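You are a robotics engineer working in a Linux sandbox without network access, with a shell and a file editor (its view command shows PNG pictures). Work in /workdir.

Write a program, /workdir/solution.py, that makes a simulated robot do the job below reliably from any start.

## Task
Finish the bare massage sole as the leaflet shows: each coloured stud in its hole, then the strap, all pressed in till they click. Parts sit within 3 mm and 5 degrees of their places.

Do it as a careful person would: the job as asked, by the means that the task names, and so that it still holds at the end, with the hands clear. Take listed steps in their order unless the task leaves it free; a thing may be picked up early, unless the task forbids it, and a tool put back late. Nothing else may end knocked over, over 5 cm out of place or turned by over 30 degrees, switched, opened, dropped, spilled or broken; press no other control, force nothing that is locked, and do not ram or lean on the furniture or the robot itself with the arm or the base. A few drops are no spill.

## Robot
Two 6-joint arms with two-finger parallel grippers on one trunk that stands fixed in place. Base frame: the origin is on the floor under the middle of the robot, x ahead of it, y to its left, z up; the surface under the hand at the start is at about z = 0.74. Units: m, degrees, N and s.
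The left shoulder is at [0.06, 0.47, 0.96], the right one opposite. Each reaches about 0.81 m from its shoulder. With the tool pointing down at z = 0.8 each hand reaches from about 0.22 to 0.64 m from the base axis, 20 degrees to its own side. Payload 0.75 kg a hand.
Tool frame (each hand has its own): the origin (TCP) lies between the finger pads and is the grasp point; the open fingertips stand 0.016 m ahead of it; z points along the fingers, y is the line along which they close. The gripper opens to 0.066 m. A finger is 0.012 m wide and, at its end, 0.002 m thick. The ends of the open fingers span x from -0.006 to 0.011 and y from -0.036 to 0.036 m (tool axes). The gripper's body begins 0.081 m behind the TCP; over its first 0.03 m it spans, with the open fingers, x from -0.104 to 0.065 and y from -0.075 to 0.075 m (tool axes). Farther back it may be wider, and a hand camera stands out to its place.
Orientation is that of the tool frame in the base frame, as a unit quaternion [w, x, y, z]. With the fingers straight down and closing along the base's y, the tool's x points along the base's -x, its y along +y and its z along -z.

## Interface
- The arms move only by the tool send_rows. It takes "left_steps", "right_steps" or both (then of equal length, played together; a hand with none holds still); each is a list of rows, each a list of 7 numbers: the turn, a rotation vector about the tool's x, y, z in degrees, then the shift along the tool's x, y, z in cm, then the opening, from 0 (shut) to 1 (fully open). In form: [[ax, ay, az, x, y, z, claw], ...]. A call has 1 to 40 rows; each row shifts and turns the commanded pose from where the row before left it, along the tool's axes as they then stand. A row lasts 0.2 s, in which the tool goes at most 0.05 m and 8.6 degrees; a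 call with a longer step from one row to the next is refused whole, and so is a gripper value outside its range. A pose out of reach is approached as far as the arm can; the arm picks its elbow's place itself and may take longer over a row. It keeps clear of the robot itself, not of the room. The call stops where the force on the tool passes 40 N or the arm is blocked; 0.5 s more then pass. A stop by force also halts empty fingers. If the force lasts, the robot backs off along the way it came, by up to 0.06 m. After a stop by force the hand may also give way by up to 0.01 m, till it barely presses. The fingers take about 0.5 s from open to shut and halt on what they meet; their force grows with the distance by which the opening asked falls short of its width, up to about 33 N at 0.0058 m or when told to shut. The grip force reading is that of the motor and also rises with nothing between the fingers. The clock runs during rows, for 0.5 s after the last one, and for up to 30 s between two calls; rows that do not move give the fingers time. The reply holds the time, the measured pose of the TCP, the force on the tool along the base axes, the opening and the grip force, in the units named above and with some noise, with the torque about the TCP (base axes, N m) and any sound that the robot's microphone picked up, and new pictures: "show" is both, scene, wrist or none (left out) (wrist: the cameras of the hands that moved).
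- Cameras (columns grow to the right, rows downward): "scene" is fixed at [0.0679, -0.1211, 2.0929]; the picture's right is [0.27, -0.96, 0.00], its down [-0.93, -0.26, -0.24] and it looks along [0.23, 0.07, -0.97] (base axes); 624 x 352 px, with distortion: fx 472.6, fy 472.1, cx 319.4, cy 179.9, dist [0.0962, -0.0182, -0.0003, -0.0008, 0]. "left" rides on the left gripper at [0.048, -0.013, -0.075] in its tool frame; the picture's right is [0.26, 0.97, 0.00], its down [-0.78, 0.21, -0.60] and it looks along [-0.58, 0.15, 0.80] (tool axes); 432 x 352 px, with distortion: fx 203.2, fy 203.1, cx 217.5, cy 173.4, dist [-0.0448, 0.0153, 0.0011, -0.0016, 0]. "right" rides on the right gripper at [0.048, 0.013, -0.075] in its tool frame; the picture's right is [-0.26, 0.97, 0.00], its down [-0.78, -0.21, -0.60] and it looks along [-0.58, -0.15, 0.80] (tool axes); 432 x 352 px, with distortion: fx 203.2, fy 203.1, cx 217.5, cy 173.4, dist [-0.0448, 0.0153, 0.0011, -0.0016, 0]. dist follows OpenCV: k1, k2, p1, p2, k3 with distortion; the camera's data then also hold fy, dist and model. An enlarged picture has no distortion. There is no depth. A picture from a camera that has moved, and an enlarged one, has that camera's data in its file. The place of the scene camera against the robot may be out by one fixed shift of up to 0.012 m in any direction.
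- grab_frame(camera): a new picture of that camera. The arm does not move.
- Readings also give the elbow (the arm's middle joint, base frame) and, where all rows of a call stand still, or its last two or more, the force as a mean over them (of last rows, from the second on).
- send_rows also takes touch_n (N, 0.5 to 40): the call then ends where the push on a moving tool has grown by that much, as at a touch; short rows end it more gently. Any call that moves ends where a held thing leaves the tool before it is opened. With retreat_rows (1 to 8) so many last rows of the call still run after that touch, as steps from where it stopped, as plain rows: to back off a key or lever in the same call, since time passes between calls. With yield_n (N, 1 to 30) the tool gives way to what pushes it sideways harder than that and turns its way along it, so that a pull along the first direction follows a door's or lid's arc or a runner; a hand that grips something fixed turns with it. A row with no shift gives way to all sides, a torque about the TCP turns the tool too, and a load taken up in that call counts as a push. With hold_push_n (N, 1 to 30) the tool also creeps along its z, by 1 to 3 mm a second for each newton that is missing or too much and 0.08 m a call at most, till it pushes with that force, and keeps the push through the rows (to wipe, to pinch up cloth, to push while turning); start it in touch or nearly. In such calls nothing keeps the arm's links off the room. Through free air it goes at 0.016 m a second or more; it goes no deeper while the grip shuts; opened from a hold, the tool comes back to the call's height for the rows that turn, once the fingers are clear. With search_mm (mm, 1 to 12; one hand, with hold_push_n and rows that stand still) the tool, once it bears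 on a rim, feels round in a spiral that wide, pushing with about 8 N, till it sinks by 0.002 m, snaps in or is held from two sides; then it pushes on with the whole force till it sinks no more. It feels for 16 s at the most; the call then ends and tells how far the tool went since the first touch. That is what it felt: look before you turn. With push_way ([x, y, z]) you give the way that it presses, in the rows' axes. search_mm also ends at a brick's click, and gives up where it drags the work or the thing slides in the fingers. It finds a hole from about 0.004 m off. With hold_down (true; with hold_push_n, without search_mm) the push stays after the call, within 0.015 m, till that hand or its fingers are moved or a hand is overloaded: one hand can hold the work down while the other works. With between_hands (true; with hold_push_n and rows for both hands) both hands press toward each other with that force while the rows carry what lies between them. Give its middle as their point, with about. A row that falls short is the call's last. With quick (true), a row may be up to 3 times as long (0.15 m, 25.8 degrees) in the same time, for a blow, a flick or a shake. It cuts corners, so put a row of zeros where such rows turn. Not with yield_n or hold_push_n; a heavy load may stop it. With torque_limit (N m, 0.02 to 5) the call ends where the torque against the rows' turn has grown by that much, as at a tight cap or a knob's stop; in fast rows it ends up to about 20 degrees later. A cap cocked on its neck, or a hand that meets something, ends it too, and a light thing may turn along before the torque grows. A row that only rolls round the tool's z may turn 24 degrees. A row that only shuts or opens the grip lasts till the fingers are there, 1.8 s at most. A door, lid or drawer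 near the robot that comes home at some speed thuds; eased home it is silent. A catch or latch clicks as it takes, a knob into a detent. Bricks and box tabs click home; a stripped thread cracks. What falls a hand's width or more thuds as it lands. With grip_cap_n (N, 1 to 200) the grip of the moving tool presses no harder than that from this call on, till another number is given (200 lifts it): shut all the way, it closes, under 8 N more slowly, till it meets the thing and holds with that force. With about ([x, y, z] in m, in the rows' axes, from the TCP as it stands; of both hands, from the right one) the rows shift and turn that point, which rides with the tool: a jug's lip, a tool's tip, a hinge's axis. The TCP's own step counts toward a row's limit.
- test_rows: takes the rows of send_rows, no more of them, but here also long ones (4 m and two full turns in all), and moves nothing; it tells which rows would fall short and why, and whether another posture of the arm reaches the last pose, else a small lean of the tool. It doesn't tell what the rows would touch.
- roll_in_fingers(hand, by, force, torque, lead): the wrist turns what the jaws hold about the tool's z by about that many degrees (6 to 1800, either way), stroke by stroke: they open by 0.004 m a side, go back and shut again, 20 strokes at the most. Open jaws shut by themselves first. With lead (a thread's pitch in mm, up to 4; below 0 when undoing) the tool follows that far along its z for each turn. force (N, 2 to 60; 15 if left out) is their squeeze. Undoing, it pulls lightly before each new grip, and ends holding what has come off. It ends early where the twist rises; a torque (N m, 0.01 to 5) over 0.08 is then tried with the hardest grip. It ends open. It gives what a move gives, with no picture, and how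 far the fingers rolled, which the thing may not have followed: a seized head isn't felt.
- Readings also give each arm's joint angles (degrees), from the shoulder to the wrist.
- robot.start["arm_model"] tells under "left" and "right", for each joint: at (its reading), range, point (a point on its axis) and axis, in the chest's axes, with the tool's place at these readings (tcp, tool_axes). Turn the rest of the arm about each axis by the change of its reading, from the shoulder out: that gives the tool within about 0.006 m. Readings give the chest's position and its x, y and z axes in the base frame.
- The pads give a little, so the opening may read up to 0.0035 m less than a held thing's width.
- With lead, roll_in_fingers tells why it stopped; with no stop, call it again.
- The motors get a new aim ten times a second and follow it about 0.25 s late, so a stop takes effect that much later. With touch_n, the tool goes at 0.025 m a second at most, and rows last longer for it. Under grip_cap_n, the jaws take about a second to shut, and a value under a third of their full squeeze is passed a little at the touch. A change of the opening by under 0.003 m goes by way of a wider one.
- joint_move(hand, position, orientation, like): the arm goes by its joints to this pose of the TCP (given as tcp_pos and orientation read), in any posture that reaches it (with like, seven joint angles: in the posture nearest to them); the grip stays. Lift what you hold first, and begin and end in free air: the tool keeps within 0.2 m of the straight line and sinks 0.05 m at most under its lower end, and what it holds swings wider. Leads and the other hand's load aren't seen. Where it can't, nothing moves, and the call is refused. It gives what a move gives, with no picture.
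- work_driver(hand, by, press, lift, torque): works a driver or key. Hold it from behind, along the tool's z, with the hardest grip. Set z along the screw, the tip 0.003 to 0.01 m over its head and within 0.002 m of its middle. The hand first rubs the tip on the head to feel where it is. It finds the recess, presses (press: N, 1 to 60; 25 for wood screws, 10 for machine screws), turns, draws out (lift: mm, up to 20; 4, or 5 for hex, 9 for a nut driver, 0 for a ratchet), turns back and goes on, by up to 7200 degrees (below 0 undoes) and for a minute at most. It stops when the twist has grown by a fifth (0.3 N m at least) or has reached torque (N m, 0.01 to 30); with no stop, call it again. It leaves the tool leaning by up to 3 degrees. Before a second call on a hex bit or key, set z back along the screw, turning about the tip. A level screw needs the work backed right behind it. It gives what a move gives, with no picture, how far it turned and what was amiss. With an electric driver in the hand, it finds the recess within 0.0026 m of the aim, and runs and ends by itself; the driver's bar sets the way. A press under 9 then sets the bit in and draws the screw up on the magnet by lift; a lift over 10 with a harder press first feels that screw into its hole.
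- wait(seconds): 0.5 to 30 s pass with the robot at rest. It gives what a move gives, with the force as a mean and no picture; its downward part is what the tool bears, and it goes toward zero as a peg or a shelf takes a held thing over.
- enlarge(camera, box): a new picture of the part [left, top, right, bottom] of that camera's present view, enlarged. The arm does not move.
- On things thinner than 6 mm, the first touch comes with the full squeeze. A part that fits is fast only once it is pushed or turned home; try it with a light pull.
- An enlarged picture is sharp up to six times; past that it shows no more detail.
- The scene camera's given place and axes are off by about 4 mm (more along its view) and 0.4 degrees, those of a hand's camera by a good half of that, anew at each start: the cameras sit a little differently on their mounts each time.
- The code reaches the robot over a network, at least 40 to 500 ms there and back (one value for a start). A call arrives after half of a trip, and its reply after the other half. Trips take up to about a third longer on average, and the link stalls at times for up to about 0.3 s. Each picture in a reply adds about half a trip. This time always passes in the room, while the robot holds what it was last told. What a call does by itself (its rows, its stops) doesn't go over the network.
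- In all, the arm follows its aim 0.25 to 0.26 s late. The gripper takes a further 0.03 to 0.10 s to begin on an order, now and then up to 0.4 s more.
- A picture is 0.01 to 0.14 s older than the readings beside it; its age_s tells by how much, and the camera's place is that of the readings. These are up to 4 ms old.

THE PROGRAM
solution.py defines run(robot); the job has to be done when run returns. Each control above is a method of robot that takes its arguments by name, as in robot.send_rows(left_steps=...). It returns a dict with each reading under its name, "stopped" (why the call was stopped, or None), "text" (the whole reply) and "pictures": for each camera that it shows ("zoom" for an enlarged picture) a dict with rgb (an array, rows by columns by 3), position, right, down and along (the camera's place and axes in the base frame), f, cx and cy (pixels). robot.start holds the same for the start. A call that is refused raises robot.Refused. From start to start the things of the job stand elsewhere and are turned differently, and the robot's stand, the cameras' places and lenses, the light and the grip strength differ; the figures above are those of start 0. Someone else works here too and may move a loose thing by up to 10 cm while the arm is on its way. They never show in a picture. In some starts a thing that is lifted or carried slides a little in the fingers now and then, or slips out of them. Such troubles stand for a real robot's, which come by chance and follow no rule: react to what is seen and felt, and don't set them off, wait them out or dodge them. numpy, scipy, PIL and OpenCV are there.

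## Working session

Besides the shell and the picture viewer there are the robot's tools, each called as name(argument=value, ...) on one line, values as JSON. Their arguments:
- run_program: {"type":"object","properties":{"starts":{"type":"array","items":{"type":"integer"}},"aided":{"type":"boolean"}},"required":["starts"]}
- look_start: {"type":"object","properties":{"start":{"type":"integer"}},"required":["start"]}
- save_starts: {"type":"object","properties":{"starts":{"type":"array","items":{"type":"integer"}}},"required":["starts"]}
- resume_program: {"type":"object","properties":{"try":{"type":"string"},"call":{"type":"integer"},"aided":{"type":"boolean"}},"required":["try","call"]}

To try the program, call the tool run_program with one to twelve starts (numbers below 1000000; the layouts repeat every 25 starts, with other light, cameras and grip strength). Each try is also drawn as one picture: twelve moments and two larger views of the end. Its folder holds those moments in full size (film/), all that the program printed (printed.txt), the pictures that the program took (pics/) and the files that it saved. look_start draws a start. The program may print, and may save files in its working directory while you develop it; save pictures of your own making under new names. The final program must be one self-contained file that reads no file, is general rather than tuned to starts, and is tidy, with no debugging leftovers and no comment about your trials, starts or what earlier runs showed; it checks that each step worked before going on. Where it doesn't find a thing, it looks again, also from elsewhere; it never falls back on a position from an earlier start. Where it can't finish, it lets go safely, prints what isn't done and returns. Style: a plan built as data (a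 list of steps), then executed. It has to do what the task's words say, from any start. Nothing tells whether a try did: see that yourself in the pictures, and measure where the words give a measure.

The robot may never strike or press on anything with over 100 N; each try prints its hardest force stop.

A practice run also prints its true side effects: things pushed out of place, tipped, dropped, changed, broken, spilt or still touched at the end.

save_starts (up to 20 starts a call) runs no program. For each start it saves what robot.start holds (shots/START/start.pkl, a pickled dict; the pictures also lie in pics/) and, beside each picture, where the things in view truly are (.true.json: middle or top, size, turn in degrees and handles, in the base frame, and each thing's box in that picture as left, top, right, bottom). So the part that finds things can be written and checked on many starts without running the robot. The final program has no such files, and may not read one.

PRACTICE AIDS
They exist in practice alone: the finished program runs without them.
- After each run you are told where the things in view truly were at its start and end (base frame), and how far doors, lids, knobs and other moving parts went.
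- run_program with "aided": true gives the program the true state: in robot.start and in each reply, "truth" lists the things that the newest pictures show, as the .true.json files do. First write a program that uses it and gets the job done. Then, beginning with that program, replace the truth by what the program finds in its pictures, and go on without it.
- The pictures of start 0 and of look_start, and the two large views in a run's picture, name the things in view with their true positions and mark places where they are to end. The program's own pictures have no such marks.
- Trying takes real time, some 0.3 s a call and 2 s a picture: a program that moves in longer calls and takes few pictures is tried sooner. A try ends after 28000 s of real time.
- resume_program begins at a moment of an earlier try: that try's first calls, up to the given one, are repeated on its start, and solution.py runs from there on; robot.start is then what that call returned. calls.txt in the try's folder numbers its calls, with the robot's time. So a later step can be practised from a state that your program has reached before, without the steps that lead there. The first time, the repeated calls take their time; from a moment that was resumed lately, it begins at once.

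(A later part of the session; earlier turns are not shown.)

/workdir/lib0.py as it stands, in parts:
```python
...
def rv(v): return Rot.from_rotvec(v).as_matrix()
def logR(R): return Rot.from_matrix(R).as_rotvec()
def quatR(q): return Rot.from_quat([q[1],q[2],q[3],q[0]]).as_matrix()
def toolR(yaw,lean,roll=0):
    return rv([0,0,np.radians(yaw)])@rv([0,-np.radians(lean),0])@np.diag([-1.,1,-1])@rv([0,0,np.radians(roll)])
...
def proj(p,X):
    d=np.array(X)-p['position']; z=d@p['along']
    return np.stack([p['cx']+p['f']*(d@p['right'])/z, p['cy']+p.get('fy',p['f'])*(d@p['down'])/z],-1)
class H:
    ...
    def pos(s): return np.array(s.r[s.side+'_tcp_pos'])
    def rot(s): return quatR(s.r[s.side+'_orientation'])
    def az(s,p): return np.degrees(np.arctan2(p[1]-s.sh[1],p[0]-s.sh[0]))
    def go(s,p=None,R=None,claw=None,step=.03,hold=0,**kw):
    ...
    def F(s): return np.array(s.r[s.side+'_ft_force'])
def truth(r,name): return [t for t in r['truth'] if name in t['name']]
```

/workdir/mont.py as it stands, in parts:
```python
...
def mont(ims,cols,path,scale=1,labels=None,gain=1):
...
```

run_program(starts=[13,10], aided=true)

```text
start 13: the program ran to its end; ended at 83 s after 87 calls; force stops 0; side effects: none; picture: runs/006_start13/film.png
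truly, at the start (base frame, m): bare massage sole middle [0.46, -0.136, 0.752], turned -90.0 degrees; red stud middle [0.314, 0.153, 0.752], turned 76.0 degrees; green stud middle [0.565, -0.046, 0.752], turned 117.0 degrees; white stud middle [0.501, 0.189, 0.752], turned 155.0 degrees; yellow stud middle [0.419, 0.134, 0.752], turned -126.0 degrees; red stud middle [0.604, -0.026, 0.752], turned 169.0 degrees; green stud middle [0.286, -0.095, 0.752], turned 111.0 degrees; yellow stud middle [0.278, 0.112, 0.752], turned -37.0 degrees; red stud middle [0.471, 0.133, 0.752], turned -164.0 degrees; green stud middle [0.356, 0.134, 0.752], turned 171.0 degrees; white stud middle [0.429, -0.051, 0.75], turned -9.0 degrees; yellow stud middle [0.524, -0.039, 0.752], turned -173.0 degrees; yellow stud middle [0.276, -0.003, 0.752], turned 148.0 degrees; slipper strap middle [0.568, 0.059, 0.772], turned 96.0 degrees; shelf support middle [0.342, 0.223, 0.746], turned 95.0 degrees; finished massage slipper middle [0.46, -0.284, 0.78], turned -92.0 degrees
truly, at the end (base frame, m): bare massage sole middle [0.46, -0.136, 0.752], turned -90.0 degrees; red stud middle [0.314, 0.153, 0.752], turned 76.0 degrees; green stud middle [0.565, -0.046, 0.752], turned 117.0 degrees; white stud middle [0.501, 0.189, 0.752], turned 155.0 degrees; yellow stud middle [0.419, 0.134, 0.752], turned -126.0 degrees; red stud middle [0.604, -0.026, 0.752], turned 169.0 degrees; green stud middle [0.286, -0.095, 0.752], turned 111.0 degrees; yellow stud middle [0.278, 0.112, 0.752], turned -37.0 degrees; red stud middle [0.471, 0.133, 0.752], turned -164.0 degrees; green stud middle [0.356, 0.134, 0.752], turned 171.0 degrees; white stud middle [0.429, -0.051, 0.75], turned -9.0 degrees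; yellow stud middle [0.524, -0.039, 0.752], turned -173.0 degrees; yellow stud middle [0.276, -0.003, 0.752], turned 148.0 degrees; slipper strap middle [0.568, 0.059, 0.772], turned 96.0 degrees; finished massage slipper middle [0.46, -0.284, 0.78], turned -92.0 degrees; display base middle [0.495, 0.565, 0.751], turned -90.0 degrees
 -2.9 -8.7]
2 -1 [ 458.9 -136.1  950.6] [ -1.1   -0.1  -15.4   -0.87   1.39  -0.09] [14.  13.  -0.7]
2 -1 [ 460.  -135.   950.1] [  0.     1.   -13.9   -0.64   1.11  -0.13] [22.4 18.9  4. ]
2 -1 [ 459.8 -135.3  948.3] [ -0.2    0.7  -13.7   -0.64   1.11  -0.13] [22.1 18.4  3.6]
2 -1 [ 459.9 -135.2  946.7] [ -0.1    0.8  -13.3   -0.65   1.11  -0.09] [21.5 17.9  3.1]
2 -1 [ 459.9 -135.1  945.8] [ -0.1    0.9  -12.2   -0.65   1.11  -0.09] [21.2 17.9  3.3]
2 -1 [ 460.  -135.1  945. ] [  0.     0.9  -11.    -0.46   0.93  -0.24] [20.1 17.4  4.2]
2 -1 [ 459.9 -135.1  942.8] [ -0.1    0.9  -11.2   -0.46   0.93  -0.24] [20.7 17.   3.7]
2 -1 [ 459.5 -135.8  940.6] [ -0.5    0.2  -11.4   -0.5    1.04  -0.13] [19.2 17.3  2.7]
time_s: 49.4
left_tcp_pos: [0.4504, 0.5982, 0.9948]
left_orientation: [-0.005, -0.001, 1.0, -0.005]
left_ft_force: [-1.4, -0.4, 0.2]
left_moment: [0.01, -0.01, 0.05]
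left_width: 0.066
left_grasp_force: 0.1
left_joint angles: [-18.4, 11.4, 0.0, 87.8, 0.4, 81.6, -18.4]
left_elbow: [0.1721, 0.507, 1.2419]
right_tcp_pos: [0.4595, -0.1358, 0.9406]
right_orientation: [-0.01, -0.34, 0.941, -0.001]
right_ft_force: [19.2, 17.3, 2.7]
right_moment: [-0.25, 0.25, -0.01]
right_width: 0.066
right_grasp_force: 0.0
right_joint angles: [39.9, 36.4, 0.0, 58.5, 0.2, 86.2, 0.1]
right_elbow: [0.2332, -0.3249, 1.1661]
right joints allow a turn about the tool's z of: [170.0, -170.0]
chest position: [-0.0001, 0.0001, 0.9599]
chest axes: [[1.0, 0.0, 0.0], [0.0, 1.0, 0.0], [0.0, 0.0, 1.0]]
[-2.1  -0.4   3.    0.38 -0.21 -0.05] [-24.6 -21.   -3.8]
[ 1.1   2.4   8.6   0.78 -0.66 -0.06] [5.2 4.4 6. ]
[-1.1   0.1  -5.8  -0.36  0.77 -0.09] [-11.7  -9.4  -4.8]
[ -2.1   -1.   -15.3   -1.16   1.53  -0.09] [26.3 21.9 -2.2]
[ -3.4    1.5  -13.5   -0.94   1.24  -0.09] [20.1 16.1 -3.2]
[ -1.7    0.5  -11.2   -0.79   1.18  -0.09] [16.5 13.4 -4. ]
[ 0.    0.    4.9   0.33 -0.25  0.02] [-17.4 -14.7  -0.4]
[ 0.5   0.8   4.4   0.54 -0.29 -0.41] [-3.7 -2.7  1.3]
[ 0.1   0.7   3.5   0.44 -0.21  0.27] [1.8 1.2 3.5]
[-0.3   0.2   3.7   0.11 -0.    0.02] [-16.5 -14.4  -0.6]
[ 0.5   1.    3.6   0.33 -0.25 -0.45] [2.3 1.9 2.8]
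[ -1.1   -0.5  -12.1   -0.81   1.22  -0.14] [15.8 12.1 -5.3]
[ -1.7   -0.4  -11.5   -0.58   1.04   0.03] [12.   8.9 -6.8]
[-0.5  -0.7   5.3   0.65 -0.28 -0.02] [-10.4 -13.3   3.2]
[-0.5   1.4   4.1   0.17 -0.36 -0.09] [-15.5  -7.1   2.8]
[ -3.5   -2.3  -11.5   -0.8    1.25  -0.28] [-4.2 -3.7 -8.1]
[-0.2   1.1   4.1   0.22 -0.28 -0.24] [-17.6 -14.   -0.8]
31.76991605758667

start 10: the program ran to its end; ended at 104 s after 87 calls; force stops 0; side effects: none; picture: runs/006_start10/film.png
truly, at the start (base frame, m): bare massage sole middle [0.46, -0.136, 0.752], turned -90.0 degrees; red stud middle [0.303, 0.115, 0.752], turned 5.0 degrees; green stud middle [0.327, 0.156, 0.752], turned -148.0 degrees; white stud middle [0.382, 0.077, 0.756], turned -86.0 degrees; yellow stud middle [0.41, 0.152, 0.752], turned 136.0 degrees; red stud middle [0.283, -0.1, 0.752], turned -163.0 degrees; green stud middle [0.536, -0.02, 0.752], turned -84.0 degrees; yellow stud middle [0.285, 0.067, 0.752], turned 26.0 degrees; red stud middle [0.36, -0.054, 0.752], turned 134.0 degrees; green stud middle [0.441, 0.11, 0.752], turned -107.0 degrees; white stud middle [0.282, 0.007, 0.752], turned 132.0 degrees; yellow stud middle [0.522, 0.165, 0.752], turned 1.0 degrees; yellow stud middle [0.577, -0.023, 0.752], turned 137.0 degrees; slipper strap middle [0.55, 0.085, 0.772], turned 99.0 degrees; shelf support middle [0.342, 0.223, 0.746], turned 95.0 degrees; shelf support middle [0.438, 0.223, 0.746], turned 86.0 degrees
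truly, at the end (base frame, m): bare massage sole middle [0.412, -0.16, 0.752], turned -90.0 degrees; red stud middle [0.303, 0.115, 0.752], turned 5.0 degrees; green stud middle [0.327, 0.156, 0.752], turned -148.0 degrees; white stud middle [0.382, 0.077, 0.756], turned -86.0 degrees; yellow stud middle [0.41, 0.152, 0.752], turned 136.0 degrees; red stud middle [0.283, -0.1, 0.752], turned -163.0 degrees; green stud middle [0.536, -0.02, 0.752], turned -84.0 degrees; yellow stud middle [0.285, 0.067, 0.752], turned 26.0 degrees; red stud middle [0.36, -0.054, 0.752], turned 134.0 degrees; green stud middle [0.441, 0.11, 0.752], turned -107.0 degrees; white stud middle [0.282, 0.007, 0.752], turned 132.0 degrees; yellow stud middle [0.522, 0.165, 0.752], turned 1.0 degrees; yellow stud middle [0.577, -0.023, 0.752], turned 137.0 degrees; slipper strap middle [0.55, 0.085, 0.772], turned 99.0 degrees; finished massage slipper middle [0.46, -0.284, 0.78], turned -92.0 degrees; display base middle [0.495, 0.565, 0.751], turned -90.0 degrees
  -0.24] [-3.7 -2.7 -9.1]
2 -1 [ 459.6 -136.2  950.4] [ -0.4   -0.2  -15.6   -1.16   1.53  -0.24] [ 7.   6.8 -1.6]
2 -1 [ 460.4 -135.8  950.7] [  0.4    0.2  -13.3   -0.94   1.24  -0.24] [13.4 11.   1.6]
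2 -1 [ 461.1 -135.1  950.6] [  1.1    0.9  -11.4   -0.75   1.07  -0.24] [20.2 16.8  4.4]
2 -1 [ 461.1 -135.   948.7] [  1.1    1.   -11.3   -0.75   1.07  -0.24] [19.  17.7  4.3]
2 -1 [ 461.5 -134.9  947.7] [  1.5    1.1  -10.3   -0.71   0.96  -0.24] [18.8 14.4  4.3]
2 -1 [ 461.2 -135.1  946.6] [ 1.2   0.9  -9.4  -0.57  0.89 -0.24] [18.2 15.2  4.2]
2 -1 [ 461.2 -134.9  945. ] [ 1.2   1.1  -9.   -0.53  0.78 -0.24] [17.1 13.9  3.9]
2 -1 [ 461.3 -134.8  943.5] [ 1.3   1.2  -8.5  -0.53  0.78 -0.24] [17.9 14.2  4.2]
time_s: 60.1
left_tcp_pos: [0.4503, 0.5989, 0.9958]
left_orientation: [-0.004, 0.001, 1.0, -0.005]
left_ft_force: [-0.8, -1.2, 0.1]
left_moment: [0.0, -0.02, 0.02]
left_width: 0.0659
left_grasp_force: 0.0
left_joint angles: [-18.5, 11.3, 0.0, 87.7, 0.4, 81.7, -18.6]
left_elbow: [0.171, 0.5071, 1.243]
right_tcp_pos: [0.4613, -0.1348, 0.9435]
right_orientation: [-0.008, -0.339, 0.941, -0.002]
right_ft_force: [17.9, 14.2, 4.2]
right_moment: [-0.27, 0.28, 0.02]
right_width: 0.0659
right_grasp_force: 0.2
right_joint angles: [39.8, 36.7, 0.0, 57.4, 0.1, 86.9, 0.2]
right_elbow: [0.2339, -0.3249, 1.165]
right joints allow a turn about the tool's z of: [170.0, -170.0]
chest position: [-0.0, -0.0001, 0.9601]
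chest axes: [[1.0, 0.0, 0.0], [0.0, 1.0, 0.0], [0.0, 0.0, 1.0]]
[ 0.8   1.    3.2   0.24 -0.25 -0.25] [-25.5 -21.3  -3.7]
[ 3.2   2.8   7.5   0.51 -0.66 -0.29] [5.  5.  5.5]
[ -1.7   -1.6  -16.2   -1.04   1.25  -0.28] [ 3.1  3.5 -5.4]
[ -0.2   -2.6  -18.8   -1.24   1.74  -0.09] [26.4 22.  -2.8]
[ -2.8   -0.4  -15.5   -0.87   1.39  -0.2 ] [20.6 16.6 -3.1]
[ -2.7    0.8  -12.6   -0.83   1.28  -0.24] [15.6 14.3 -4. ]
[-0.1  -1.6   2.    0.4  -0.1  -0.13] [-17.9 -15.3  -2.3]
[-0.2  -0.6   2.5   0.38 -0.28 -0.25] [-2.1 -2.6  2.5]
[ 0.   -0.2   2.5   0.15 -0.07  0.12] [-13. -12.   1.]
[ 0.5   0.5   2.4   0.23 -0.11  0.02] [-2.6 -3.1  2. ]
[ 0.2   0.9   2.2   0.25 -0.03 -0.24] [-4.3 -3.8  1.7]
[ -0.3   -1.   -13.7   -1.05   1.28  -0.31] [15.3 11.5 -5.4]
[ -1.2    0.6  -11.6   -0.72   1.11   0.01] [12.3 11.2 -6.9]
[-0.5  -0.7   3.    0.32 -0.17 -0.12] [ -9.2 -12.9   2.2]
[-1.3   1.2   3.6   0.36 -0.2  -0.12] [-13.2  -5.8   2.8]
[ -2.8   -3.   -13.7   -0.7    0.9   -0.16] [-3.5 -3.3 -7.1]
[-0.2   0.9   2.5   0.52 -0.42 -0.35] [-17.2 -15.1  -0.3]
37.351075887680054
```

```bash
cd /workdir; head -44 runs/006_start13/printed.txt; python3 -c "
import pickle;from mont import *
s,o=pickle.load(open('runs/006_start13/e1.pkl','rb'))
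K=(0,4,7,11,12)
mont([o[k][0]['pictures']['right']['rgb'] for k in K]+[o[k][1]['pictures']['zoom']['rgb'] for k in K],5,'v/a.png',gain=1.5,scale=.9)
"
```

```text
[-1.3  -1.5   5.3   0.44 -0.21 -0.13]
hold [-0.9  -1.3   5.5   0.44 -0.21 -0.13] [-18.9 -14.   -5.5]
hold [-0.4  -1.4   5.6   0.44 -0.21 -0.13] [-15.3 -12.2  -4.8]
hold [-0.1  -1.4   5.7   0.48 -0.31 -0.24] [-15.4 -12.2  -3.2]
0 1 [ 460.2 -137.   956.7] [-1.8  -1.    4.7   0.48 -0.31 -0.24] [-19.8 -16.   -5.4]
0 1 [ 462.4 -136.3  956.6] [-1.6  -0.3   4.6   0.48 -0.31 -0.24] [-21.  -15.4  -6.4]
0 1 [ 464.2 -135.8  956. ] [-1.8   0.2   4.    0.48 -0.31 -0.24] [-21.1 -15.9  -5.8]
0 1 [ 466.3 -135.2  956.9] [-1.7   0.8   4.9   0.48 -0.31 -0.24] [-20.9 -16.5  -5.2]
0 1 [ 468.2 -135.2  956.9] [-1.8   0.8   4.9   0.48 -0.31 -0.09] [-21.2 -16.2  -5.7]
0 1 [ 470.3 -135.5  955.1] [-1.7   0.5   3.1   0.48 -0.31 -0.09] [-20.7 -16.6  -6.1]
0 1 [ 472.7 -135.9  955.6] [-1.3   0.1   3.6   0.48 -0.31 -0.09] [-21.  -16.2  -5.9]
0 1 [ 474.8 -135.7  955.6] [-1.2   0.3   3.6   0.48 -0.31 -0.09] [-22.  -17.4  -6.8]
0 -1 [ 474.9 -135.7  955.6] [ 0.9   0.3   3.6   0.48 -0.31 -0.09] [-5.8 -4.6 -0.4]
0 -1 [ 474.3 -135.9  954.1] [ 2.3   0.1   2.1   0.44 -0.21 -0.09] [10.7  8.6  6. ]
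0 -1 [ 472.2 -136.1  949.7] [ 2.2  -0.1  -2.3   0.07  0.15  0.02] [12.9 10.7  5.2]
0 -1 [ 469.7 -135.2  946.4] [ 1.7   0.8  -5.6  -0.2   0.54  0.02] [16.4 12.8  5. ]
0 -1 [ 467.3 -135.1  943.2] [ 1.3   0.9  -8.8  -0.38  0.72  0.02] [19.4 14.9  5.2]
0 -1 [ 465.8 -134.8  940.9] [  1.8    1.2  -11.1   -0.46   0.93   0.02] [20.8 17.4  3.9]
0 -1 [ 463.4 -136.5  937.4] [  1.4   -0.5  -14.6   -0.68   1.21   0.02] [23.8 17.6  3. ]
0 -1 [ 461.8 -136.3  937.1] [  1.8   -0.3  -14.9   -0.68   1.21   0.02] [22.3 19.   1.9]
1 1 [ 460.4 -135.9  937.9] [  0.4   -1.9  -14.1   -0.68   1.21   0.02] [11.7  8.8 -2.3]
1 1 [ 459.  -133.9  938.6] [ -1.    -1.9  -13.4   -0.65   1.11   0.02] [-6.2 -5.9 -8.6]
1 1 [ 459.9 -131.8  942.4] [-0.1  -1.8  -9.6  -0.38  0.72 -0.09] [-9.3 -9.3 -8. ]
1 1 [ 460.  -130.2  944.9] [ 0.   -2.2  -7.1  -0.23  0.65  0.02] [-11.6 -10.6  -7.9]
1 1 [ 460.  -128.4  948.3] [ 0.   -2.4  -3.7  -0.01  0.36  0.02] [-14.2 -12.6  -6.2]
1 1 [ 460.1 -125.2  953. ] [ 0.1  -1.2   1.    0.25 -0.03  0.02] [-15.7 -14.9  -6.4]
1 1 [ 459.2 -123.4  954.8] [-0.8  -1.4   2.8   0.44 -0.21  0.02] [-19.2 -17.1  -7.1]
1 1 [ 459.6 -121.4  955.5] [-0.4  -1.4   3.5   0.48 -0.31  0.02] [-19.8 -17.8  -6. ]
1 -1 [ 459.3 -120.9  955.5] [-0.7   1.1   3.5   0.48 -0.31  0.02] [-4.6 -2.8  0.6]
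1 -1 [ 460.5 -122.5  954.2] [ 0.5   1.5   2.2   0.48 -0.31 -0.09] [9.1 8.  5.5]
1 -1 [ 459.9 -124.1  951.3] [-0.1   1.9  -0.7   0.18  0.19 -0.09] [9.9 9.8 4.7]
1 -1 [ 460.  -126.2  948.5] [ 0.    1.8  -3.5  -0.01  0.36 -0.09] [14.1 12.9  5. ]
1 -1 [ 459.7 -128.3  945.5] [-0.3   1.7  -6.5  -0.23  0.65 -0.09] [16.8 14.7  5. ]
1 -1 [ 459.9 -129.5  943.7] [-0.1   2.5  -8.3  -0.38  0.71 -0.13] [18.3 16.1  4.9]
1 -1 [ 459.7 -131.   941.5] [ -0.3    3.   -10.5   -0.46   0.93  -0.09] [18.9 16.9  4.7]
1 -1 [ 458.9 -134.1  938.3] [ -1.1    1.9  -13.7   -0.68   1.21  -0.24] [22.7 18.9  2.5]
2 1 [ 459.1 -134.5  938.5] [ -0.9    1.5  -15.5   -0.68   1.21  -0.24] [ 6.   6.3 -4.2]
2 1 [ 458.9 -135.2  938.7] [ -1.1    0.8  -17.3   -0.87   1.39  -0.24] [-0.2 -0.7 -8.2]
2 1 [ 458.4 -136.   939.9] [ -1.6    0.   -18.1   -1.02   1.46  -0.09] [-3.1 -1.5 -8.7]
2 1 [ 458.7 -136.1  941.2] [ -1.3   -0.1  -18.8   -1.02   1.46  -0.09] [ 1.9  2.5 -7.3]
2 1 [ 458.1 -136.7  942.6] [ -1.9   -0.7  -19.4   -1.1    1.68  -0.09] [-2.5 -1.8 -9.1]
2 1 [ 458.3 -136.3  944.9] [ -1.7   -0.3  -19.1   -1.1    1.68  -0.09] [-1.2 -1.2 -8.6]
2 1 [ 458.9 -136.3  947. ] [ -1.1   -0.3  -19.    -1.06   1.57  -0.24] [-2.7 -1.6 -9.2]
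2 1 [ 458.9 -136.1  950.2] [ -1.1   -0.1  -17.8   -1.02   1.46  -0.24] [-2.7 -2.9 -8.7]
```

View /workdir/v/a.png

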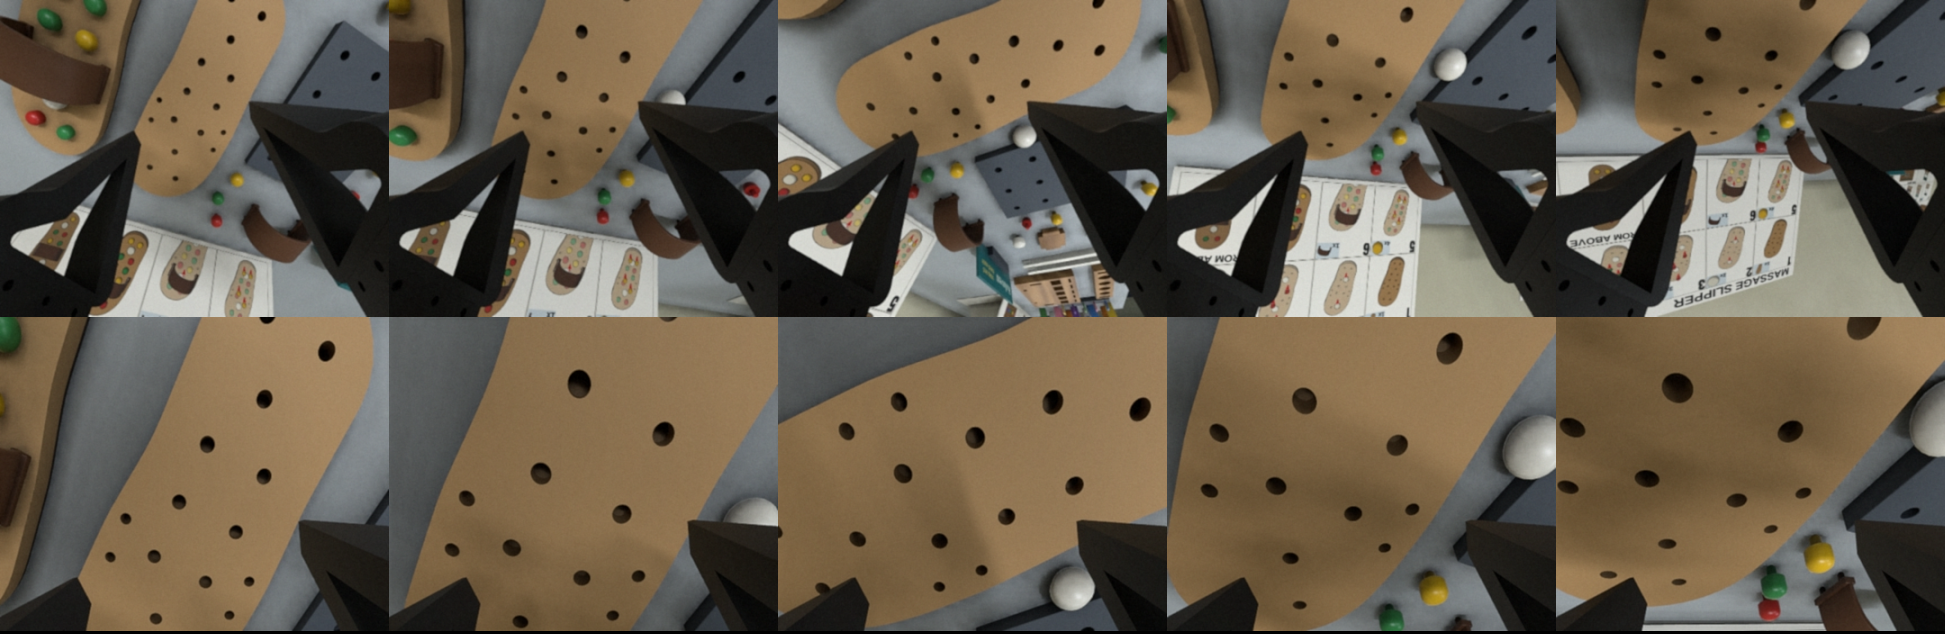

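```bash
cd /workdir; cat >> lib0.py <<'E'
HOLES=np.array([(100,17),(100,-21),(64,0),(26,18),(26,-18),(-10,20),(-10,-18),(-44,19),(-44,-17),(-76,0),(-107,17),(-107,-17),(39,42.5),(39,-42.5),(13,42.5),(13,-42.5)])/1000.
def Kd(p): return np.array([[p['f'],0,p['cx']],[0,p.get('fy',p['f']),p['cy']],[0,0,1]]),np.array(p.get('dist',np.zeros(5)),float)
def camR(p):
    U,_,V=np.linalg.svd(np.array([p['right'],p['down'],p['along']]).T);return U@V
def blobs(p):
    im=cv2.GaussianBlur(p['rgb'].astype('f4'),(0,0),.7);k=int(p['f']/7)|1
    bg=cv2.morphologyEx(im,cv2.MORPH_CLOSE,np.ones((k,k)))
    m=(im[:,:,0]<.65*bg[:,:,0])&(bg[:,:,0]>1.3*bg[:,:,2])
    n,l,st,ce=cv2.connectedComponentsWithStats(m.astype('u1'))
    h,w=m.shape
    return np.array([ce[i] for i in range(1,n) if st[i][4]>5 and st[i][4]>.5*st[i][2]*st[i][3] and st[i][0]>0 and st[i][1]>0 and st[i][0]+st[i][2]<w and st[i][1]+st[i][3]<h])
def pnp(p,P):
    K,d=Kd(p);b=blobs(p);R=camR(p)
    n=cv2.undistortPoints(b[:,None],K,d)[:,0];ray=np.c_[n,np.ones(len(n))]@R.T
    g=(p['position']+ray*((.764-p['position'][2])/ray[:,2])[:,None])[:,:2]
    best=None
    for gi in g:
        for Pi in P:
            D=np.linalg.norm((g-gi+Pi[:2])[:,None]-P[None,:,:2],axis=2)
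            j=D.argmin(0);ok=D.min(0)<.009
            if ok.sum()<5: continue
            r=logR(R.T);t=-R.T@(p['position']+np.r_[Pi[:2]-gi,0])
            for it in range(3):
                _,r,t=cv2.solvePnP(P[ok],b[j[ok]],K,d,r.reshape(3,1).copy(),t.reshape(3,1).copy(),True)
                uv=cv2.projectPoints(P,r,t,K,d)[0][:,0];D=np.linalg.norm(b[:,None]-uv[None],axis=2);j=D.argmin(0);e=D.min(0);ok=e<p['f']/100
                if ok.sum()<5:break
            else:
                sc=ok.sum()-np.sqrt((e[ok]**2).mean())
                if best is None or sc>best[0]: Rc=rv(r.ravel()).T;best=(sc,-Rc@t.ravel(),Rc,ok.sum(),np.sqrt((e[ok]**2).mean()))
    return best
E
cat > a1.py <<'E'
from lib0 import *
for st in (13,10):
    s,o=pickle.load(open(f'runs/006_start{st}/e1.pkl','rb'))
    for r,z in o:
        t=truth(r,'sole')
        if t: c=t[0]['centre']
        P=np.c_[HOLES+c[:2],np.full(16,.764)]
        for p in (z['pictures']['zoom'],):
            b=pnp(p,P)
            if not b: print('none');continue
            dR=b[2]@camR(p).T;Rt=quatR(r['right_orientation'])
            tcp=b[1]+dR@(r['right_tcp_pos']-p['position'])
            q=r['right_joint angles'];A=rv([0,0,np.radians(q[0])])
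            print(b[3],round(b[4],2),'dp',A.T@(tcp-r['right_tcp_pos'])*1000,'dR',np.degrees(A.T@logR(dR)),q, r['right_ft_force'])
E
python3 a1.py
```

```text
13 0.09 dp [1.5  2.74 1.61] dR [ 1.15 -1.62  1.39] [39.9, 50.7, 0.0, 42.2, 0.2, 101.7, 0.1] [-24.6, -21.0, -3.8]
10 0.09 dp [1.35 2.43 1.49] dR [ 1.18 -1.54  1.34] [39.9, 52.7, 0.0, 45.0, 0.2, 96.4, 0.1] [5.2, 4.4, 6.0]
12 0.09 dp [1.65 2.74 1.57] dR [ 1.2  -1.55  1.37] [39.9, 52.9, 0.0, 40.0, 0.2, 103.0, 0.1] [-11.7, -9.4, -4.8]
11 1.08 dp [0.58 3.59 2.78] dR [ 0.17 -1.89  1.57] [40.2, 52.3, 0.0, 49.2, 0.1, 80.4, 0.4] [26.3, 21.9, -2.2]
11 0.08 dp [0.46 2.72 2.82] dR [ 0.62 -1.65  1.3 ] [40.2, 41.8, 0.0, 68.8, 0.1, 71.0, 0.3] [20.1, 16.1, -3.2]
7 0.06 dp [0.46 2.77 2.69] dR [ 0.54 -1.72  1.24] [39.5, 33.6, 0.0, 83.4, 0.2, 64.4, -0.3] [16.5, 13.4, -4.0]
11 0.07 dp [0.46 2.85 2.35] dR [ 0.49 -1.62  1.3 ] [39.8, 39.3, 0.0, 69.7, 0.1, 70.7, -0.2] [-17.4, -14.7, -0.4]
12 0.1 dp [-1.01  1.62  2.6 ] dR [ 0.63 -1.56  1.29] [39.9, 39.4, 0.0, 69.6, 0.1, 70.5, -39.7] [-3.7, -2.7, 1.3]
11 0.08 dp [0.25 2.78 2.5 ] dR [ 0.58 -1.67  1.3 ] [39.9, 39.6, 0.0, 69.5, 0.2, 70.6, -0.4] [1.8, 1.2, 3.5]
11 0.12 dp [2.26 3.01 2.81] dR [ 0.35 -1.63  1.28] [39.9, 39.6, 0.0, 69.4, 0.1, 70.9, 39.9] [-16.5, -14.4, -0.6]
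11 0.08 dp [0.33 2.6  2.63] dR [ 0.66 -1.73  1.32] [39.9, 39.6, 0.0, 69.4, 0.1, 70.6, 0.4] [2.3, 1.9, 2.8]
11 0.09 dp [-0.88  2.    4.11] dR [-0.05 -1.63  1.13] [39.9, 30.3, 0.0, 91.9, 0.2, 39.4, -0.1] [15.8, 12.1, -5.3]
11 0.12 dp [-2.22  1.2   5.07] dR [-0.46 -1.62  0.88] [39.9, 28.2, 0.0, 106.2, 0.9, 11.9, -0.8] [12.0, 8.9, -6.8]
11 0.09 dp [-0.9   6.95  1.21] dR [ 0.48 -0.35  1.99] [49.4, 30.4, 0.0, 98.5, -47.6, 36.0, 85.5] [-10.4, -13.3, 3.2]
8 0.1 dp [-2.45 -4.92  2.44] dR [-1.02 -1.64 -0.12] [30.4, 30.8, 0.0, 98.0, 47.5, 36.1, -85.1] [-15.5, -7.1, 2.8]
11 0.1 dp [-1.04  2.28  4.15] dR [-0.08 -1.66  1.15] [39.9, 29.7, 0.0, 92.8, 0.1, 39.0, 0.2] [-4.2, -3.7, -8.1]
11 0.07 dp [0.5  2.69 3.06] dR [ 0.63 -1.61  1.32] [40.0, 39.5, 0.0, 69.6, 0.0, 70.6, 0.2] [-17.6, -14.0, -0.8]
12 0.09 dp [6.53 0.15 0.93] dR [-1.44 -1.65  2.86] [39.9, 51.9, 0.0, 40.0, 0.1, 102.8, 0.2] [-25.5, -21.3, -3.7]
12 0.07 dp [ 6.17 -0.36  0.81] dR [-1.29 -1.75  3.1 ] [39.8, 53.5, 0.0, 43.7, 0.1, 97.0, 0.2] [5.0, 5.0, 5.5]
11 0.09 dp [ 6.31 -0.06  0.75] dR [-1.34 -1.78  2.95] [39.8, 53.6, 0.0, 40.8, 0.1, 102.2, 0.2] [3.1, 3.5, -5.4]
10 0.36 dp [5.66 0.55 2.35] dR [-1.84 -1.88  3.41] [40.0, 52.8, 0.0, 48.9, 0.2, 80.4, 0.2] [26.4, 22.0, -2.8]
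11 0.09 dp [5.51 0.36 2.23] dR [-1.73 -1.82  3.67] [40.0, 41.9, 0.0, 69.1, 0.2, 70.8, 0.2] [20.6, 16.6, -3.1]
7 0.07 dp [5.38 0.08 2.3 ] dR [-1.63 -1.91  3.94] [39.6, 33.7, 0.0, 83.6, 0.2, 64.2, -0.1] [15.6, 14.3, -4.0]
11 0.07 dp [5.47 0.28 2.34] dR [-1.79 -1.84  3.64] [39.7, 39.3, 0.0, 70.3, 0.2, 70.1, -0.1] [-17.9, -15.3, -2.3]
11 0.11 dp [6.02 1.53 2.38] dR [-1.58 -1.66  3.65] [39.8, 39.5, 0.0, 69.9, 0.1, 70.3, -39.9] [-2.1, -2.6, 2.5]
11 0.07 dp [5.43 0.25 2.45] dR [-1.84 -1.88  3.62] [39.8, 39.7, 0.0, 69.5, 0.1, 70.7, -0.3] [-13.0, -12.0, 1.0]
11 0.1 dp [4.25 0.04 2.61] dR [-2.2  -1.89  3.61] [39.8, 39.7, 0.0, 69.4, 0.1, 70.7, 39.9] [-2.6, -3.1, 2.0]
11 0.09 dp [5.5  0.48 2.31] dR [-1.8  -1.95  3.65] [39.8, 39.8, 0.0, 69.4, 0.2, 70.7, 0.1] [-4.3, -3.8, 1.7]
11 0.08 dp [4.29 2.9  4.37] dR [-2.22 -1.85  4.07] [39.8, 30.6, 0.0, 91.6, -0.2, 39.6, 0.4] [15.3, 11.5, -5.4]
5 0.09 dp [3.15 6.65 5.65] dR [-2.52 -1.73  4.14] [40.0, 28.3, 0.0, 105.9, 0.6, 12.2, -0.5] [12.3, 11.2, -6.9]
5 0.1 dp [5.56 9.01 5.31] dR [-1.83 -0.32  4.86] [49.5, 30.8, 0.0, 98.2, -47.6, 36.3, 85.6] [-9.2, -12.9, 2.2]
5 0.05 dp [0.57 1.84 0.25] dR [-2.88 -1.84  3.13] [30.4, 30.8, 0.0, 98.2, 47.9, 36.2, -85.4] [-13.2, -5.8, 2.8]
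6 0.05 dp [4.45 3.27 4.24] dR [-2.24 -1.72  4.04] [39.8, 29.9, 0.0, 93.0, -0.1, 38.4, 0.1] [-3.5, -3.3, -7.1]
8 0.12 dp [5.64 0.62 2.54] dR [-1.8  -1.85  3.57] [39.9, 39.5, 0.0, 69.9, 0.1, 70.1, 0.3] [-17.2, -15.1, -0.3]
```

```bash
cd /workdir; cat >> lib0.py <<'E'
L1,L2,L3,BEND=np.hypot(.3,.06),.3,.1998,np.arctan2(.06,.3)
def Rz(a): c,s=np.cos(a),np.sin(a);return np.array([[c,-s,0],[s,c,0],[0,0,1]])
def Ry(a): c,s=np.cos(a),np.sin(a);return np.array([[c,0,s],[0,1,0],[-s,0,c]])
def cfk(q,sh):
    A=Rz(q[0]);F=A@Ry(q[1]+q[2]);R=F@Rz(q[3])@Ry(q[4])@Rz(q[5])
    return sh+L1*(A@Ry(q[1]+BEND))[:,2]+L2*F[:,2]+L3*R[:,2],R
def cik(p,R,sh):
    w=p-L3*R[:,2]-sh;d=np.linalg.norm(w);q0=np.arctan2(w[1],w[0])
    a=np.arctan2(np.hypot(*w[:2]),w[2]);u=a-np.arccos((L1**2+d*d-L2**2)/(2*L1*d));f=a+np.arccos((L2**2+d*d-L1**2)/(2*L2*d))
    M=(Rz(q0)@Ry(f)).T@R
    return np.array([q0,u-BEND,f-u+BEND,np.arctan2(M[1,2],M[0,2]),np.arccos(M[2,2]),np.arctan2(M[2,1],-M[2,0])])
def readq(r,side):
    q=np.radians(np.array(r[side+'_joint angles'])[[0,1,3,4,5,6]])
    return q*([-1,1,1,-1,1,-1] if side=='left' else 1)
LOG=open('log.txt','w')
def log(*a): print(*a,file=LOG,flush=True)
E
cat > e2.py <<'E'
def run(robot):
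    L,R=H(robot,'left'),H(robot,'right')
    L.go((.45,.6,1.0))
    out={'geo':[],'fr':[],'cal':[]}
    for roll,claw in ((0,1),(90,1),(0,.3)):
        r=R.go((.55,-.15,1.1),toolR(33,70,roll),claw=claw,hold=3)
        r=R.go((.55,-.15,1.15),toolR(33,100,roll),claw=claw,hold=3,show='scene')
        u,v=proj(r['pictures']['scene'],R.pos()-.085*R.rot()[:,2])
        z=robot.enlarge(camera='scene',box=[max(0,int(u-200)),max(0,int(v-112)),int(u+200),int(v+112)])
        out['geo'].append((r,z))
    R.go((.5,-.2,1.05),toolR(33,0),claw=1)
    rng=np.random.default_rng(0)
    for c,lean in (((.36,-.2,.9),0),((.5,-.1,.88),10),((.56,0,.88),35)):
        c=np.array(c);R.go(c,toolR(R.az(c),lean));q0=cik(R.p,R.R,R.sh);q=q0.copy()
        for k in range(60):
            ph=2*np.pi*k/np.array([22,30,26,20,24,18])
            q=q0+np.radians([.5,1.2,1.6,.6,.6,.6])*np.sin(ph)
            r=R.go(*cfk(q,R.sh),hold=k%2*2);r.pop('truth');out['fr'].append((q,r))
    R.go((.45,-.3,1.0),toolR(25,0))
    for h in (R,L):
      for k in range(40):
        sole=np.array(truth(robot.start,'sole')[0]['centre'])
        for tr in range(1000):
            aim=sole+(0,0,.012) if h is R and k%3 else sole+(-.04,.15,0)
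            Q=toolR(h.az(aim)+rng.uniform(-100,100),rng.uniform(-30,35))
            view=Q@np.array([-.4,0,.92]);p=aim-view*rng.uniform(.2,.3)-Q@[.048,0,-.075]
            q=np.degrees(cik(p,Q,h.sh))
            if p[2]>.86 and q[1]<64 and 15<q[4]<115 and abs(q[3])<90 and abs(q[5])<140 and (p-.2*Q[:,2])[0]<.52:break
        h.go(h.p*(1,1,0)+(0,0,max(h.p[2],.93)),toolR(h.az(h.p),10))
        r=h.go(p,Q,hold=2,show='wrist');out['cal'].append((h.side,r))
      h.go((.45,h.sh[1],1.0),toolR(0,0))
    pickle.dump((robot.start,out),open('e2.pkl','wb'))
E
cat lib0.py e2.py > solution.py
```

```text
(no output)
```

run_program(starts=[24,6,5], aided=true)

```text
start 24: the program crashed; ended at 11 s after 4 calls; force stops 0; side effects: none; picture: runs/007_start24/film.png
truly, at the start (base frame, m): bare massage sole middle [0.442, -0.144, 0.752], turned -90.0 degrees; red stud middle [0.275, -0.092, 0.752], turned -53.0 degrees; green stud middle [0.397, 0.135, 0.752], turned 167.0 degrees; white stud middle [0.292, 0.052, 0.752], turned 136.0 degrees; yellow stud middle [0.284, -0.038, 0.752], turned -175.0 degrees; red stud middle [0.281, 0.146, 0.752], turned 33.0 degrees; green stud middle [0.455, 0.135, 0.752], turned 23.0 degrees; yellow stud middle [0.277, 0.001, 0.752], turned 76.0 degrees; red stud middle [0.505, 0.142, 0.752], turned -177.0 degrees; green stud middle [0.59, -0.059, 0.752], turned 103.0 degrees; white stud middle [0.474, -0.016, 0.756], turned -90.0 degrees; yellow stud middle [0.547, -0.06, 0.752], turned -80.0 degrees; yellow stud middle [0.43, -0.054, 0.752], turned -41.0 degrees; slipper strap middle [0.572, 0.017, 0.772], turned -87.0 degrees; shelf support middle [0.342, 0.223, 0.746], turned 95.0 degrees; shelf support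 middle [0.438, 0.223, 0.746], turned 86.0 degrees
truly, at the end (base frame, m): bare massage sole middle [0.442, -0.144, 0.752], turned -90.0 degrees; red stud middle [0.275, -0.092, 0.752], turned -53.0 degrees; green stud middle [0.397, 0.135, 0.752], turned 167.0 degrees; white stud middle [0.292, 0.052, 0.752], turned 136.0 degrees; yellow stud middle [0.284, -0.038, 0.752], turned -175.0 degrees; red stud middle [0.281, 0.146, 0.752], turned 33.0 degrees; green stud middle [0.455, 0.135, 0.752], turned 23.0 degrees; yellow stud middle [0.277, 0.001, 0.752], turned 76.0 degrees; red stud middle [0.505, 0.142, 0.752], turned -177.0 degrees; green stud middle [0.59, -0.059, 0.752], turned 103.0 degrees; white stud middle [0.474, -0.016, 0.756], turned -90.0 degrees; yellow stud middle [0.547, -0.06, 0.752], turned -80.0 degrees; yellow stud middle [0.43, -0.054, 0.752], turned -41.0 degrees; slipper strap middle [0.572, 0.017, 0.772], turned -87.0 degrees; display base middle [0.495, 0.565, 0.751], turned -90.0 degrees; bottle shelf middle [0.335, 0.565, 0.749], turned -89.0 degrees
Traceback (most recent call last):
  File "solution.py", line 96, in run
    z=robot.enlarge(camera='scene',box=[max(0,int(u-200)),max(0,int(v-112)),int(u+200),int(v+112)])
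Refused: 692 is not a number from 0 to 624

start 6: the program crashed; ended at 10 s after 4 calls; force stops 0; side effects: none; picture: runs/007_start6/film.png
truly, at the start (base frame, m): bare massage sole middle [0.46, -0.136, 0.752], turned -90.0 degrees; red stud middle [0.374, 0.156, 0.749], turned 8.0 degrees; green stud middle [0.283, 0.087, 0.752], turned 168.0 degrees; white stud middle [0.293, -0.059, 0.752], turned 11.0 degrees; yellow stud middle [0.288, 0.156, 0.752], turned -15.0 degrees; red stud middle [0.414, 0.175, 0.752], turned -69.0 degrees; green stud middle [0.352, 0.147, 0.752], turned 172.0 degrees; yellow stud middle [0.275, 0.041, 0.752], turned -151.0 degrees; red stud middle [0.56, -0.043, 0.752], turned 144.0 degrees; green stud middle [0.273, -0.019, 0.752], turned 11.0 degrees; white stud middle [0.532, 0.171, 0.752], turned -29.0 degrees; yellow stud middle [0.28, -0.146, 0.752], turned -9.0 degrees; yellow stud middle [0.619, 0.154, 0.752], turned -151.0 degrees; slipper strap middle [0.553, 0.05, 0.772], turned -50.0 degrees; finished massage slipper middle [0.46, -0.284, 0.78], turned -92.0 degrees; shelf support middle [0.342, 0.223, 0.746], turned 95.0 degrees
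truly, at the end (base frame, m): bare massage sole middle [0.46, -0.136, 0.752], turned -90.0 degrees; red stud middle [0.374, 0.156, 0.749], turned 8.0 degrees; green stud middle [0.283, 0.087, 0.752], turned 168.0 degrees; white stud middle [0.293, -0.059, 0.752], turned 11.0 degrees; yellow stud middle [0.288, 0.156, 0.752], turned -15.0 degrees; red stud middle [0.414, 0.175, 0.752], turned -69.0 degrees; green stud middle [0.352, 0.147, 0.752], turned 172.0 degrees; yellow stud middle [0.275, 0.041, 0.752], turned -151.0 degrees; red stud middle [0.56, -0.043, 0.752], turned 144.0 degrees; green stud middle [0.273, -0.019, 0.752], turned 11.0 degrees; white stud middle [0.532, 0.171, 0.752], turned -29.0 degrees; yellow stud middle [0.28, -0.146, 0.752], turned -9.0 degrees; yellow stud middle [0.619, 0.154, 0.752], turned -151.0 degrees; slipper strap middle [0.553, 0.05, 0.772], turned -50.0 degrees; display base middle [0.495, 0.565, 0.751], turned -90.0 degrees; bottle shelf middle [0.335, 0.565, 0.749], turned -89.0 degrees
Traceback (most recent call last):
  File "solution.py", line 96, in run
    z=robot.enlarge(camera='scene',box=[max(0,int(u-200)),max(0,int(v-112)),int(u+200),int(v+112)])
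Refused: 652 is not a number from 0 to 624

start 5: the program crashed; ended at 10 s after 4 calls; force stops 0; side effects: none; picture: runs/007_start5/film.png
truly, at the start (base frame, m): bare massage sole middle [0.46, -0.145, 0.752], turned -90.0 degrees; red stud middle [0.342, -0.051, 0.752], turned 131.0 degrees; green stud middle [0.261, -0.141, 0.752], turned 167.0 degrees; white stud middle [0.279, 0.097, 0.752], turned 71.0 degrees; yellow stud middle [0.513, -0.031, 0.752], turned 144.0 degrees; red stud middle [0.284, -0.057, 0.752], turned 11.0 degrees; green stud middle [0.344, 0.136, 0.752], turned 85.0 degrees; yellow stud middle [0.655, 0.136, 0.752], turned 165.0 degrees; red stud middle [0.547, 0.188, 0.752], turned -9.0 degrees; green stud middle [0.287, -0.197, 0.752], turned 54.0 degrees; white stud middle [0.274, 0.017, 0.752], turned -178.0 degrees; yellow stud middle [0.556, 0.078, 0.752], turned 130.0 degrees; yellow stud middle [0.382, 0.143, 0.752], turned 3.0 degrees; slipper strap middle [0.596, 0.0, 0.772], turned -91.0 degrees; shelf support middle [0.342, 0.223, 0.746], turned 95.0 degrees; shelf support middle [0.438, 0.223, 0.746], turned 86.0 degrees
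truly, at the end (base frame, m): bare massage sole middle [0.46, -0.145, 0.752], turned -90.0 degrees; red stud middle [0.342, -0.051, 0.752], turned 131.0 degrees; green stud middle [0.261, -0.141, 0.752], turned 167.0 degrees; white stud middle [0.279, 0.097, 0.752], turned 71.0 degrees; yellow stud middle [0.513, -0.031, 0.752], turned 144.0 degrees; red stud middle [0.284, -0.057, 0.752], turned 11.0 degrees; green stud middle [0.344, 0.136, 0.752], turned 85.0 degrees; yellow stud middle [0.655, 0.136, 0.752], turned 165.0 degrees; red stud middle [0.547, 0.188, 0.752], turned -9.0 degrees; green stud middle [0.287, -0.197, 0.752], turned 54.0 degrees; white stud middle [0.274, 0.017, 0.752], turned -178.0 degrees; yellow stud middle [0.556, 0.078, 0.752], turned 130.0 degrees; yellow stud middle [0.382, 0.143, 0.752], turned 3.0 degrees; slipper strap middle [0.596, 0.0, 0.772], turned -91.0 degrees; display base middle [0.495, 0.565, 0.751], turned -90.0 degrees; bottle shelf middle [0.335, 0.565, 0.749], turned -89.0 degrees
Traceback (most recent call last):
  File "solution.py", line 96, in run
    z=robot.enlarge(camera='scene',box=[max(0,int(u-200)),max(0,int(v-112)),int(u+200),int(v+112)])
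Refused: 633 is not a number from 0 to 624
```

```bash
cd /workdir; sed -i 's/int(u+200),int(v+112)/min(624,int(u+200)),min(352,int(v+112))/; s/(.55,-.15,1.1),/(.52,-.12,1.0),/; s/(.55,-.15,1.15),/(.55,-.12,1.08),/' e2.py; cat lib0.py e2.py > solution.py
```

```text
(no output)
```

run_program(starts=[24,5], aided=true)

```text
start 24: the program ran to its end; ended at 754 s after 357 calls; force stops 1, the hardest at 47 N; side effects: none; picture: runs/008_start24/film.png
truly, at the start (base frame, m): bare massage sole middle [0.442, -0.144, 0.752], turned -90.0 degrees; red stud middle [0.275, -0.092, 0.752], turned -53.0 degrees; green stud middle [0.397, 0.135, 0.752], turned 167.0 degrees; white stud middle [0.292, 0.052, 0.752], turned 136.0 degrees; yellow stud middle [0.284, -0.038, 0.752], turned -175.0 degrees; red stud middle [0.281, 0.146, 0.752], turned 33.0 degrees; green stud middle [0.455, 0.135, 0.752], turned 23.0 degrees; yellow stud middle [0.277, 0.001, 0.752], turned 76.0 degrees; red stud middle [0.505, 0.142, 0.752], turned -177.0 degrees; green stud middle [0.59, -0.059, 0.752], turned 103.0 degrees; white stud middle [0.474, -0.016, 0.756], turned -90.0 degrees; yellow stud middle [0.547, -0.06, 0.752], turned -80.0 degrees; yellow stud middle [0.43, -0.054, 0.752], turned -41.0 degrees; slipper strap middle [0.572, 0.017, 0.772], turned -87.0 degrees; shelf support middle [0.342, 0.223, 0.746], turned 95.0 degrees; shelf support middle [0.438, 0.223, 0.746], turned 86.0 degrees
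truly, at the end (base frame, m): bare massage sole middle [0.43, -0.15, 0.752], turned -87.0 degrees; red stud middle [0.275, -0.092, 0.752], turned -53.0 degrees; green stud middle [0.397, 0.135, 0.752], turned 167.0 degrees; white stud middle [0.292, 0.052, 0.752], turned 136.0 degrees; yellow stud middle [0.284, -0.038, 0.752], turned -175.0 degrees; red stud middle [0.281, 0.146, 0.752], turned 33.0 degrees; green stud middle [0.455, 0.135, 0.752], turned 23.0 degrees; yellow stud middle [0.277, 0.001, 0.752], turned 76.0 degrees; red stud middle [0.505, 0.142, 0.752], turned -177.0 degrees; green stud middle [0.59, -0.059, 0.752], turned 103.0 degrees; white stud middle [0.474, -0.016, 0.756], turned -90.0 degrees; yellow stud middle [0.547, -0.06, 0.752], turned -80.0 degrees; yellow stud middle [0.43, -0.054, 0.752], turned -41.0 degrees; slipper strap middle [0.572, 0.017, 0.772], turned -87.0 degrees; display base middle [0.495, 0.565, 0.751], turned -90.0 degrees; header post middle [0.412, 0.375, 0.747], turned -90.0 degrees
solution.py:80: RuntimeWarning: invalid value encountered in arccos
  a=np.arctan2(np.hypot(*w[:2]),w[2]);u=a-np.arccos((L1**2+d*d-L2**2)/(2*L1*d));f=a+np.arccos((L2**2+d*d-L1**2)/(2*L2*d))
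STOP stopped in row 9 (right hand): the force on the tool passed its limit at 47 N (the readings are from after the stop); the commanded pose is now the measured one

start 5: the program ran to its end; ended at 652 s after 357 calls; force stops 1, the hardest at 40 N; side effects: massage mate was pushed out of place; picture: runs/008_start5/film.png
truly, at the start (base frame, m): bare massage sole middle [0.46, -0.145, 0.752], turned -90.0 degrees; red stud middle [0.342, -0.051, 0.752], turned 131.0 degrees; green stud middle [0.261, -0.141, 0.752], turned 167.0 degrees; white stud middle [0.279, 0.097, 0.752], turned 71.0 degrees; yellow stud middle [0.513, -0.031, 0.752], turned 144.0 degrees; red stud middle [0.284, -0.057, 0.752], turned 11.0 degrees; green stud middle [0.344, 0.136, 0.752], turned 85.0 degrees; yellow stud middle [0.655, 0.136, 0.752], turned 165.0 degrees; red stud middle [0.547, 0.188, 0.752], turned -9.0 degrees; green stud middle [0.287, -0.197, 0.752], turned 54.0 degrees; white stud middle [0.274, 0.017, 0.752], turned -178.0 degrees; yellow stud middle [0.556, 0.078, 0.752], turned 130.0 degrees; yellow stud middle [0.382, 0.143, 0.752], turned 3.0 degrees; slipper strap middle [0.596, 0.0, 0.772], turned -91.0 degrees; shelf support middle [0.342, 0.223, 0.746], turned 95.0 degrees; shelf support middle [0.438, 0.223, 0.746], turned 86.0 degrees
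truly, at the end (base frame, m): bare massage sole middle [0.46, -0.145, 0.752], turned -90.0 degrees; red stud middle [0.342, -0.051, 0.752], turned 131.0 degrees; green stud middle [0.261, -0.141, 0.752], turned 167.0 degrees; white stud middle [0.279, 0.097, 0.752], turned 71.0 degrees; yellow stud middle [0.513, -0.031, 0.752], turned 144.0 degrees; red stud middle [0.284, -0.057, 0.752], turned 11.0 degrees; green stud middle [0.344, 0.136, 0.752], turned 85.0 degrees; yellow stud middle [0.655, 0.136, 0.752], turned 165.0 degrees; red stud middle [0.547, 0.188, 0.752], turned -9.0 degrees; green stud middle [0.287, -0.197, 0.752], turned 54.0 degrees; white stud middle [0.274, 0.017, 0.752], turned -178.0 degrees; yellow stud middle [0.556, 0.078, 0.752], turned 130.0 degrees; yellow stud middle [0.382, 0.143, 0.752], turned 3.0 degrees; slipper strap middle [0.596, 0.0, 0.772], turned -91.0 degrees; display base middle [0.495, 0.565, 0.751], turned -90.0 degrees; header post middle [0.412, 0.375, 0.747], turned -90.0 degrees
solution.py:80: RuntimeWarning: invalid value encountered in arccos
  a=np.arctan2(np.hypot(*w[:2]),w[2]);u=a-np.arccos((L1**2+d*d-L2**2)/(2*L1*d));f=a+np.arccos((L2**2+d*d-L1**2)/(2*L2*d))
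STOP stopped in row 13 (right hand): the force on the tool passed its limit at 40 N (the readings are from after the stop); the commanded pose is now the measured one
```

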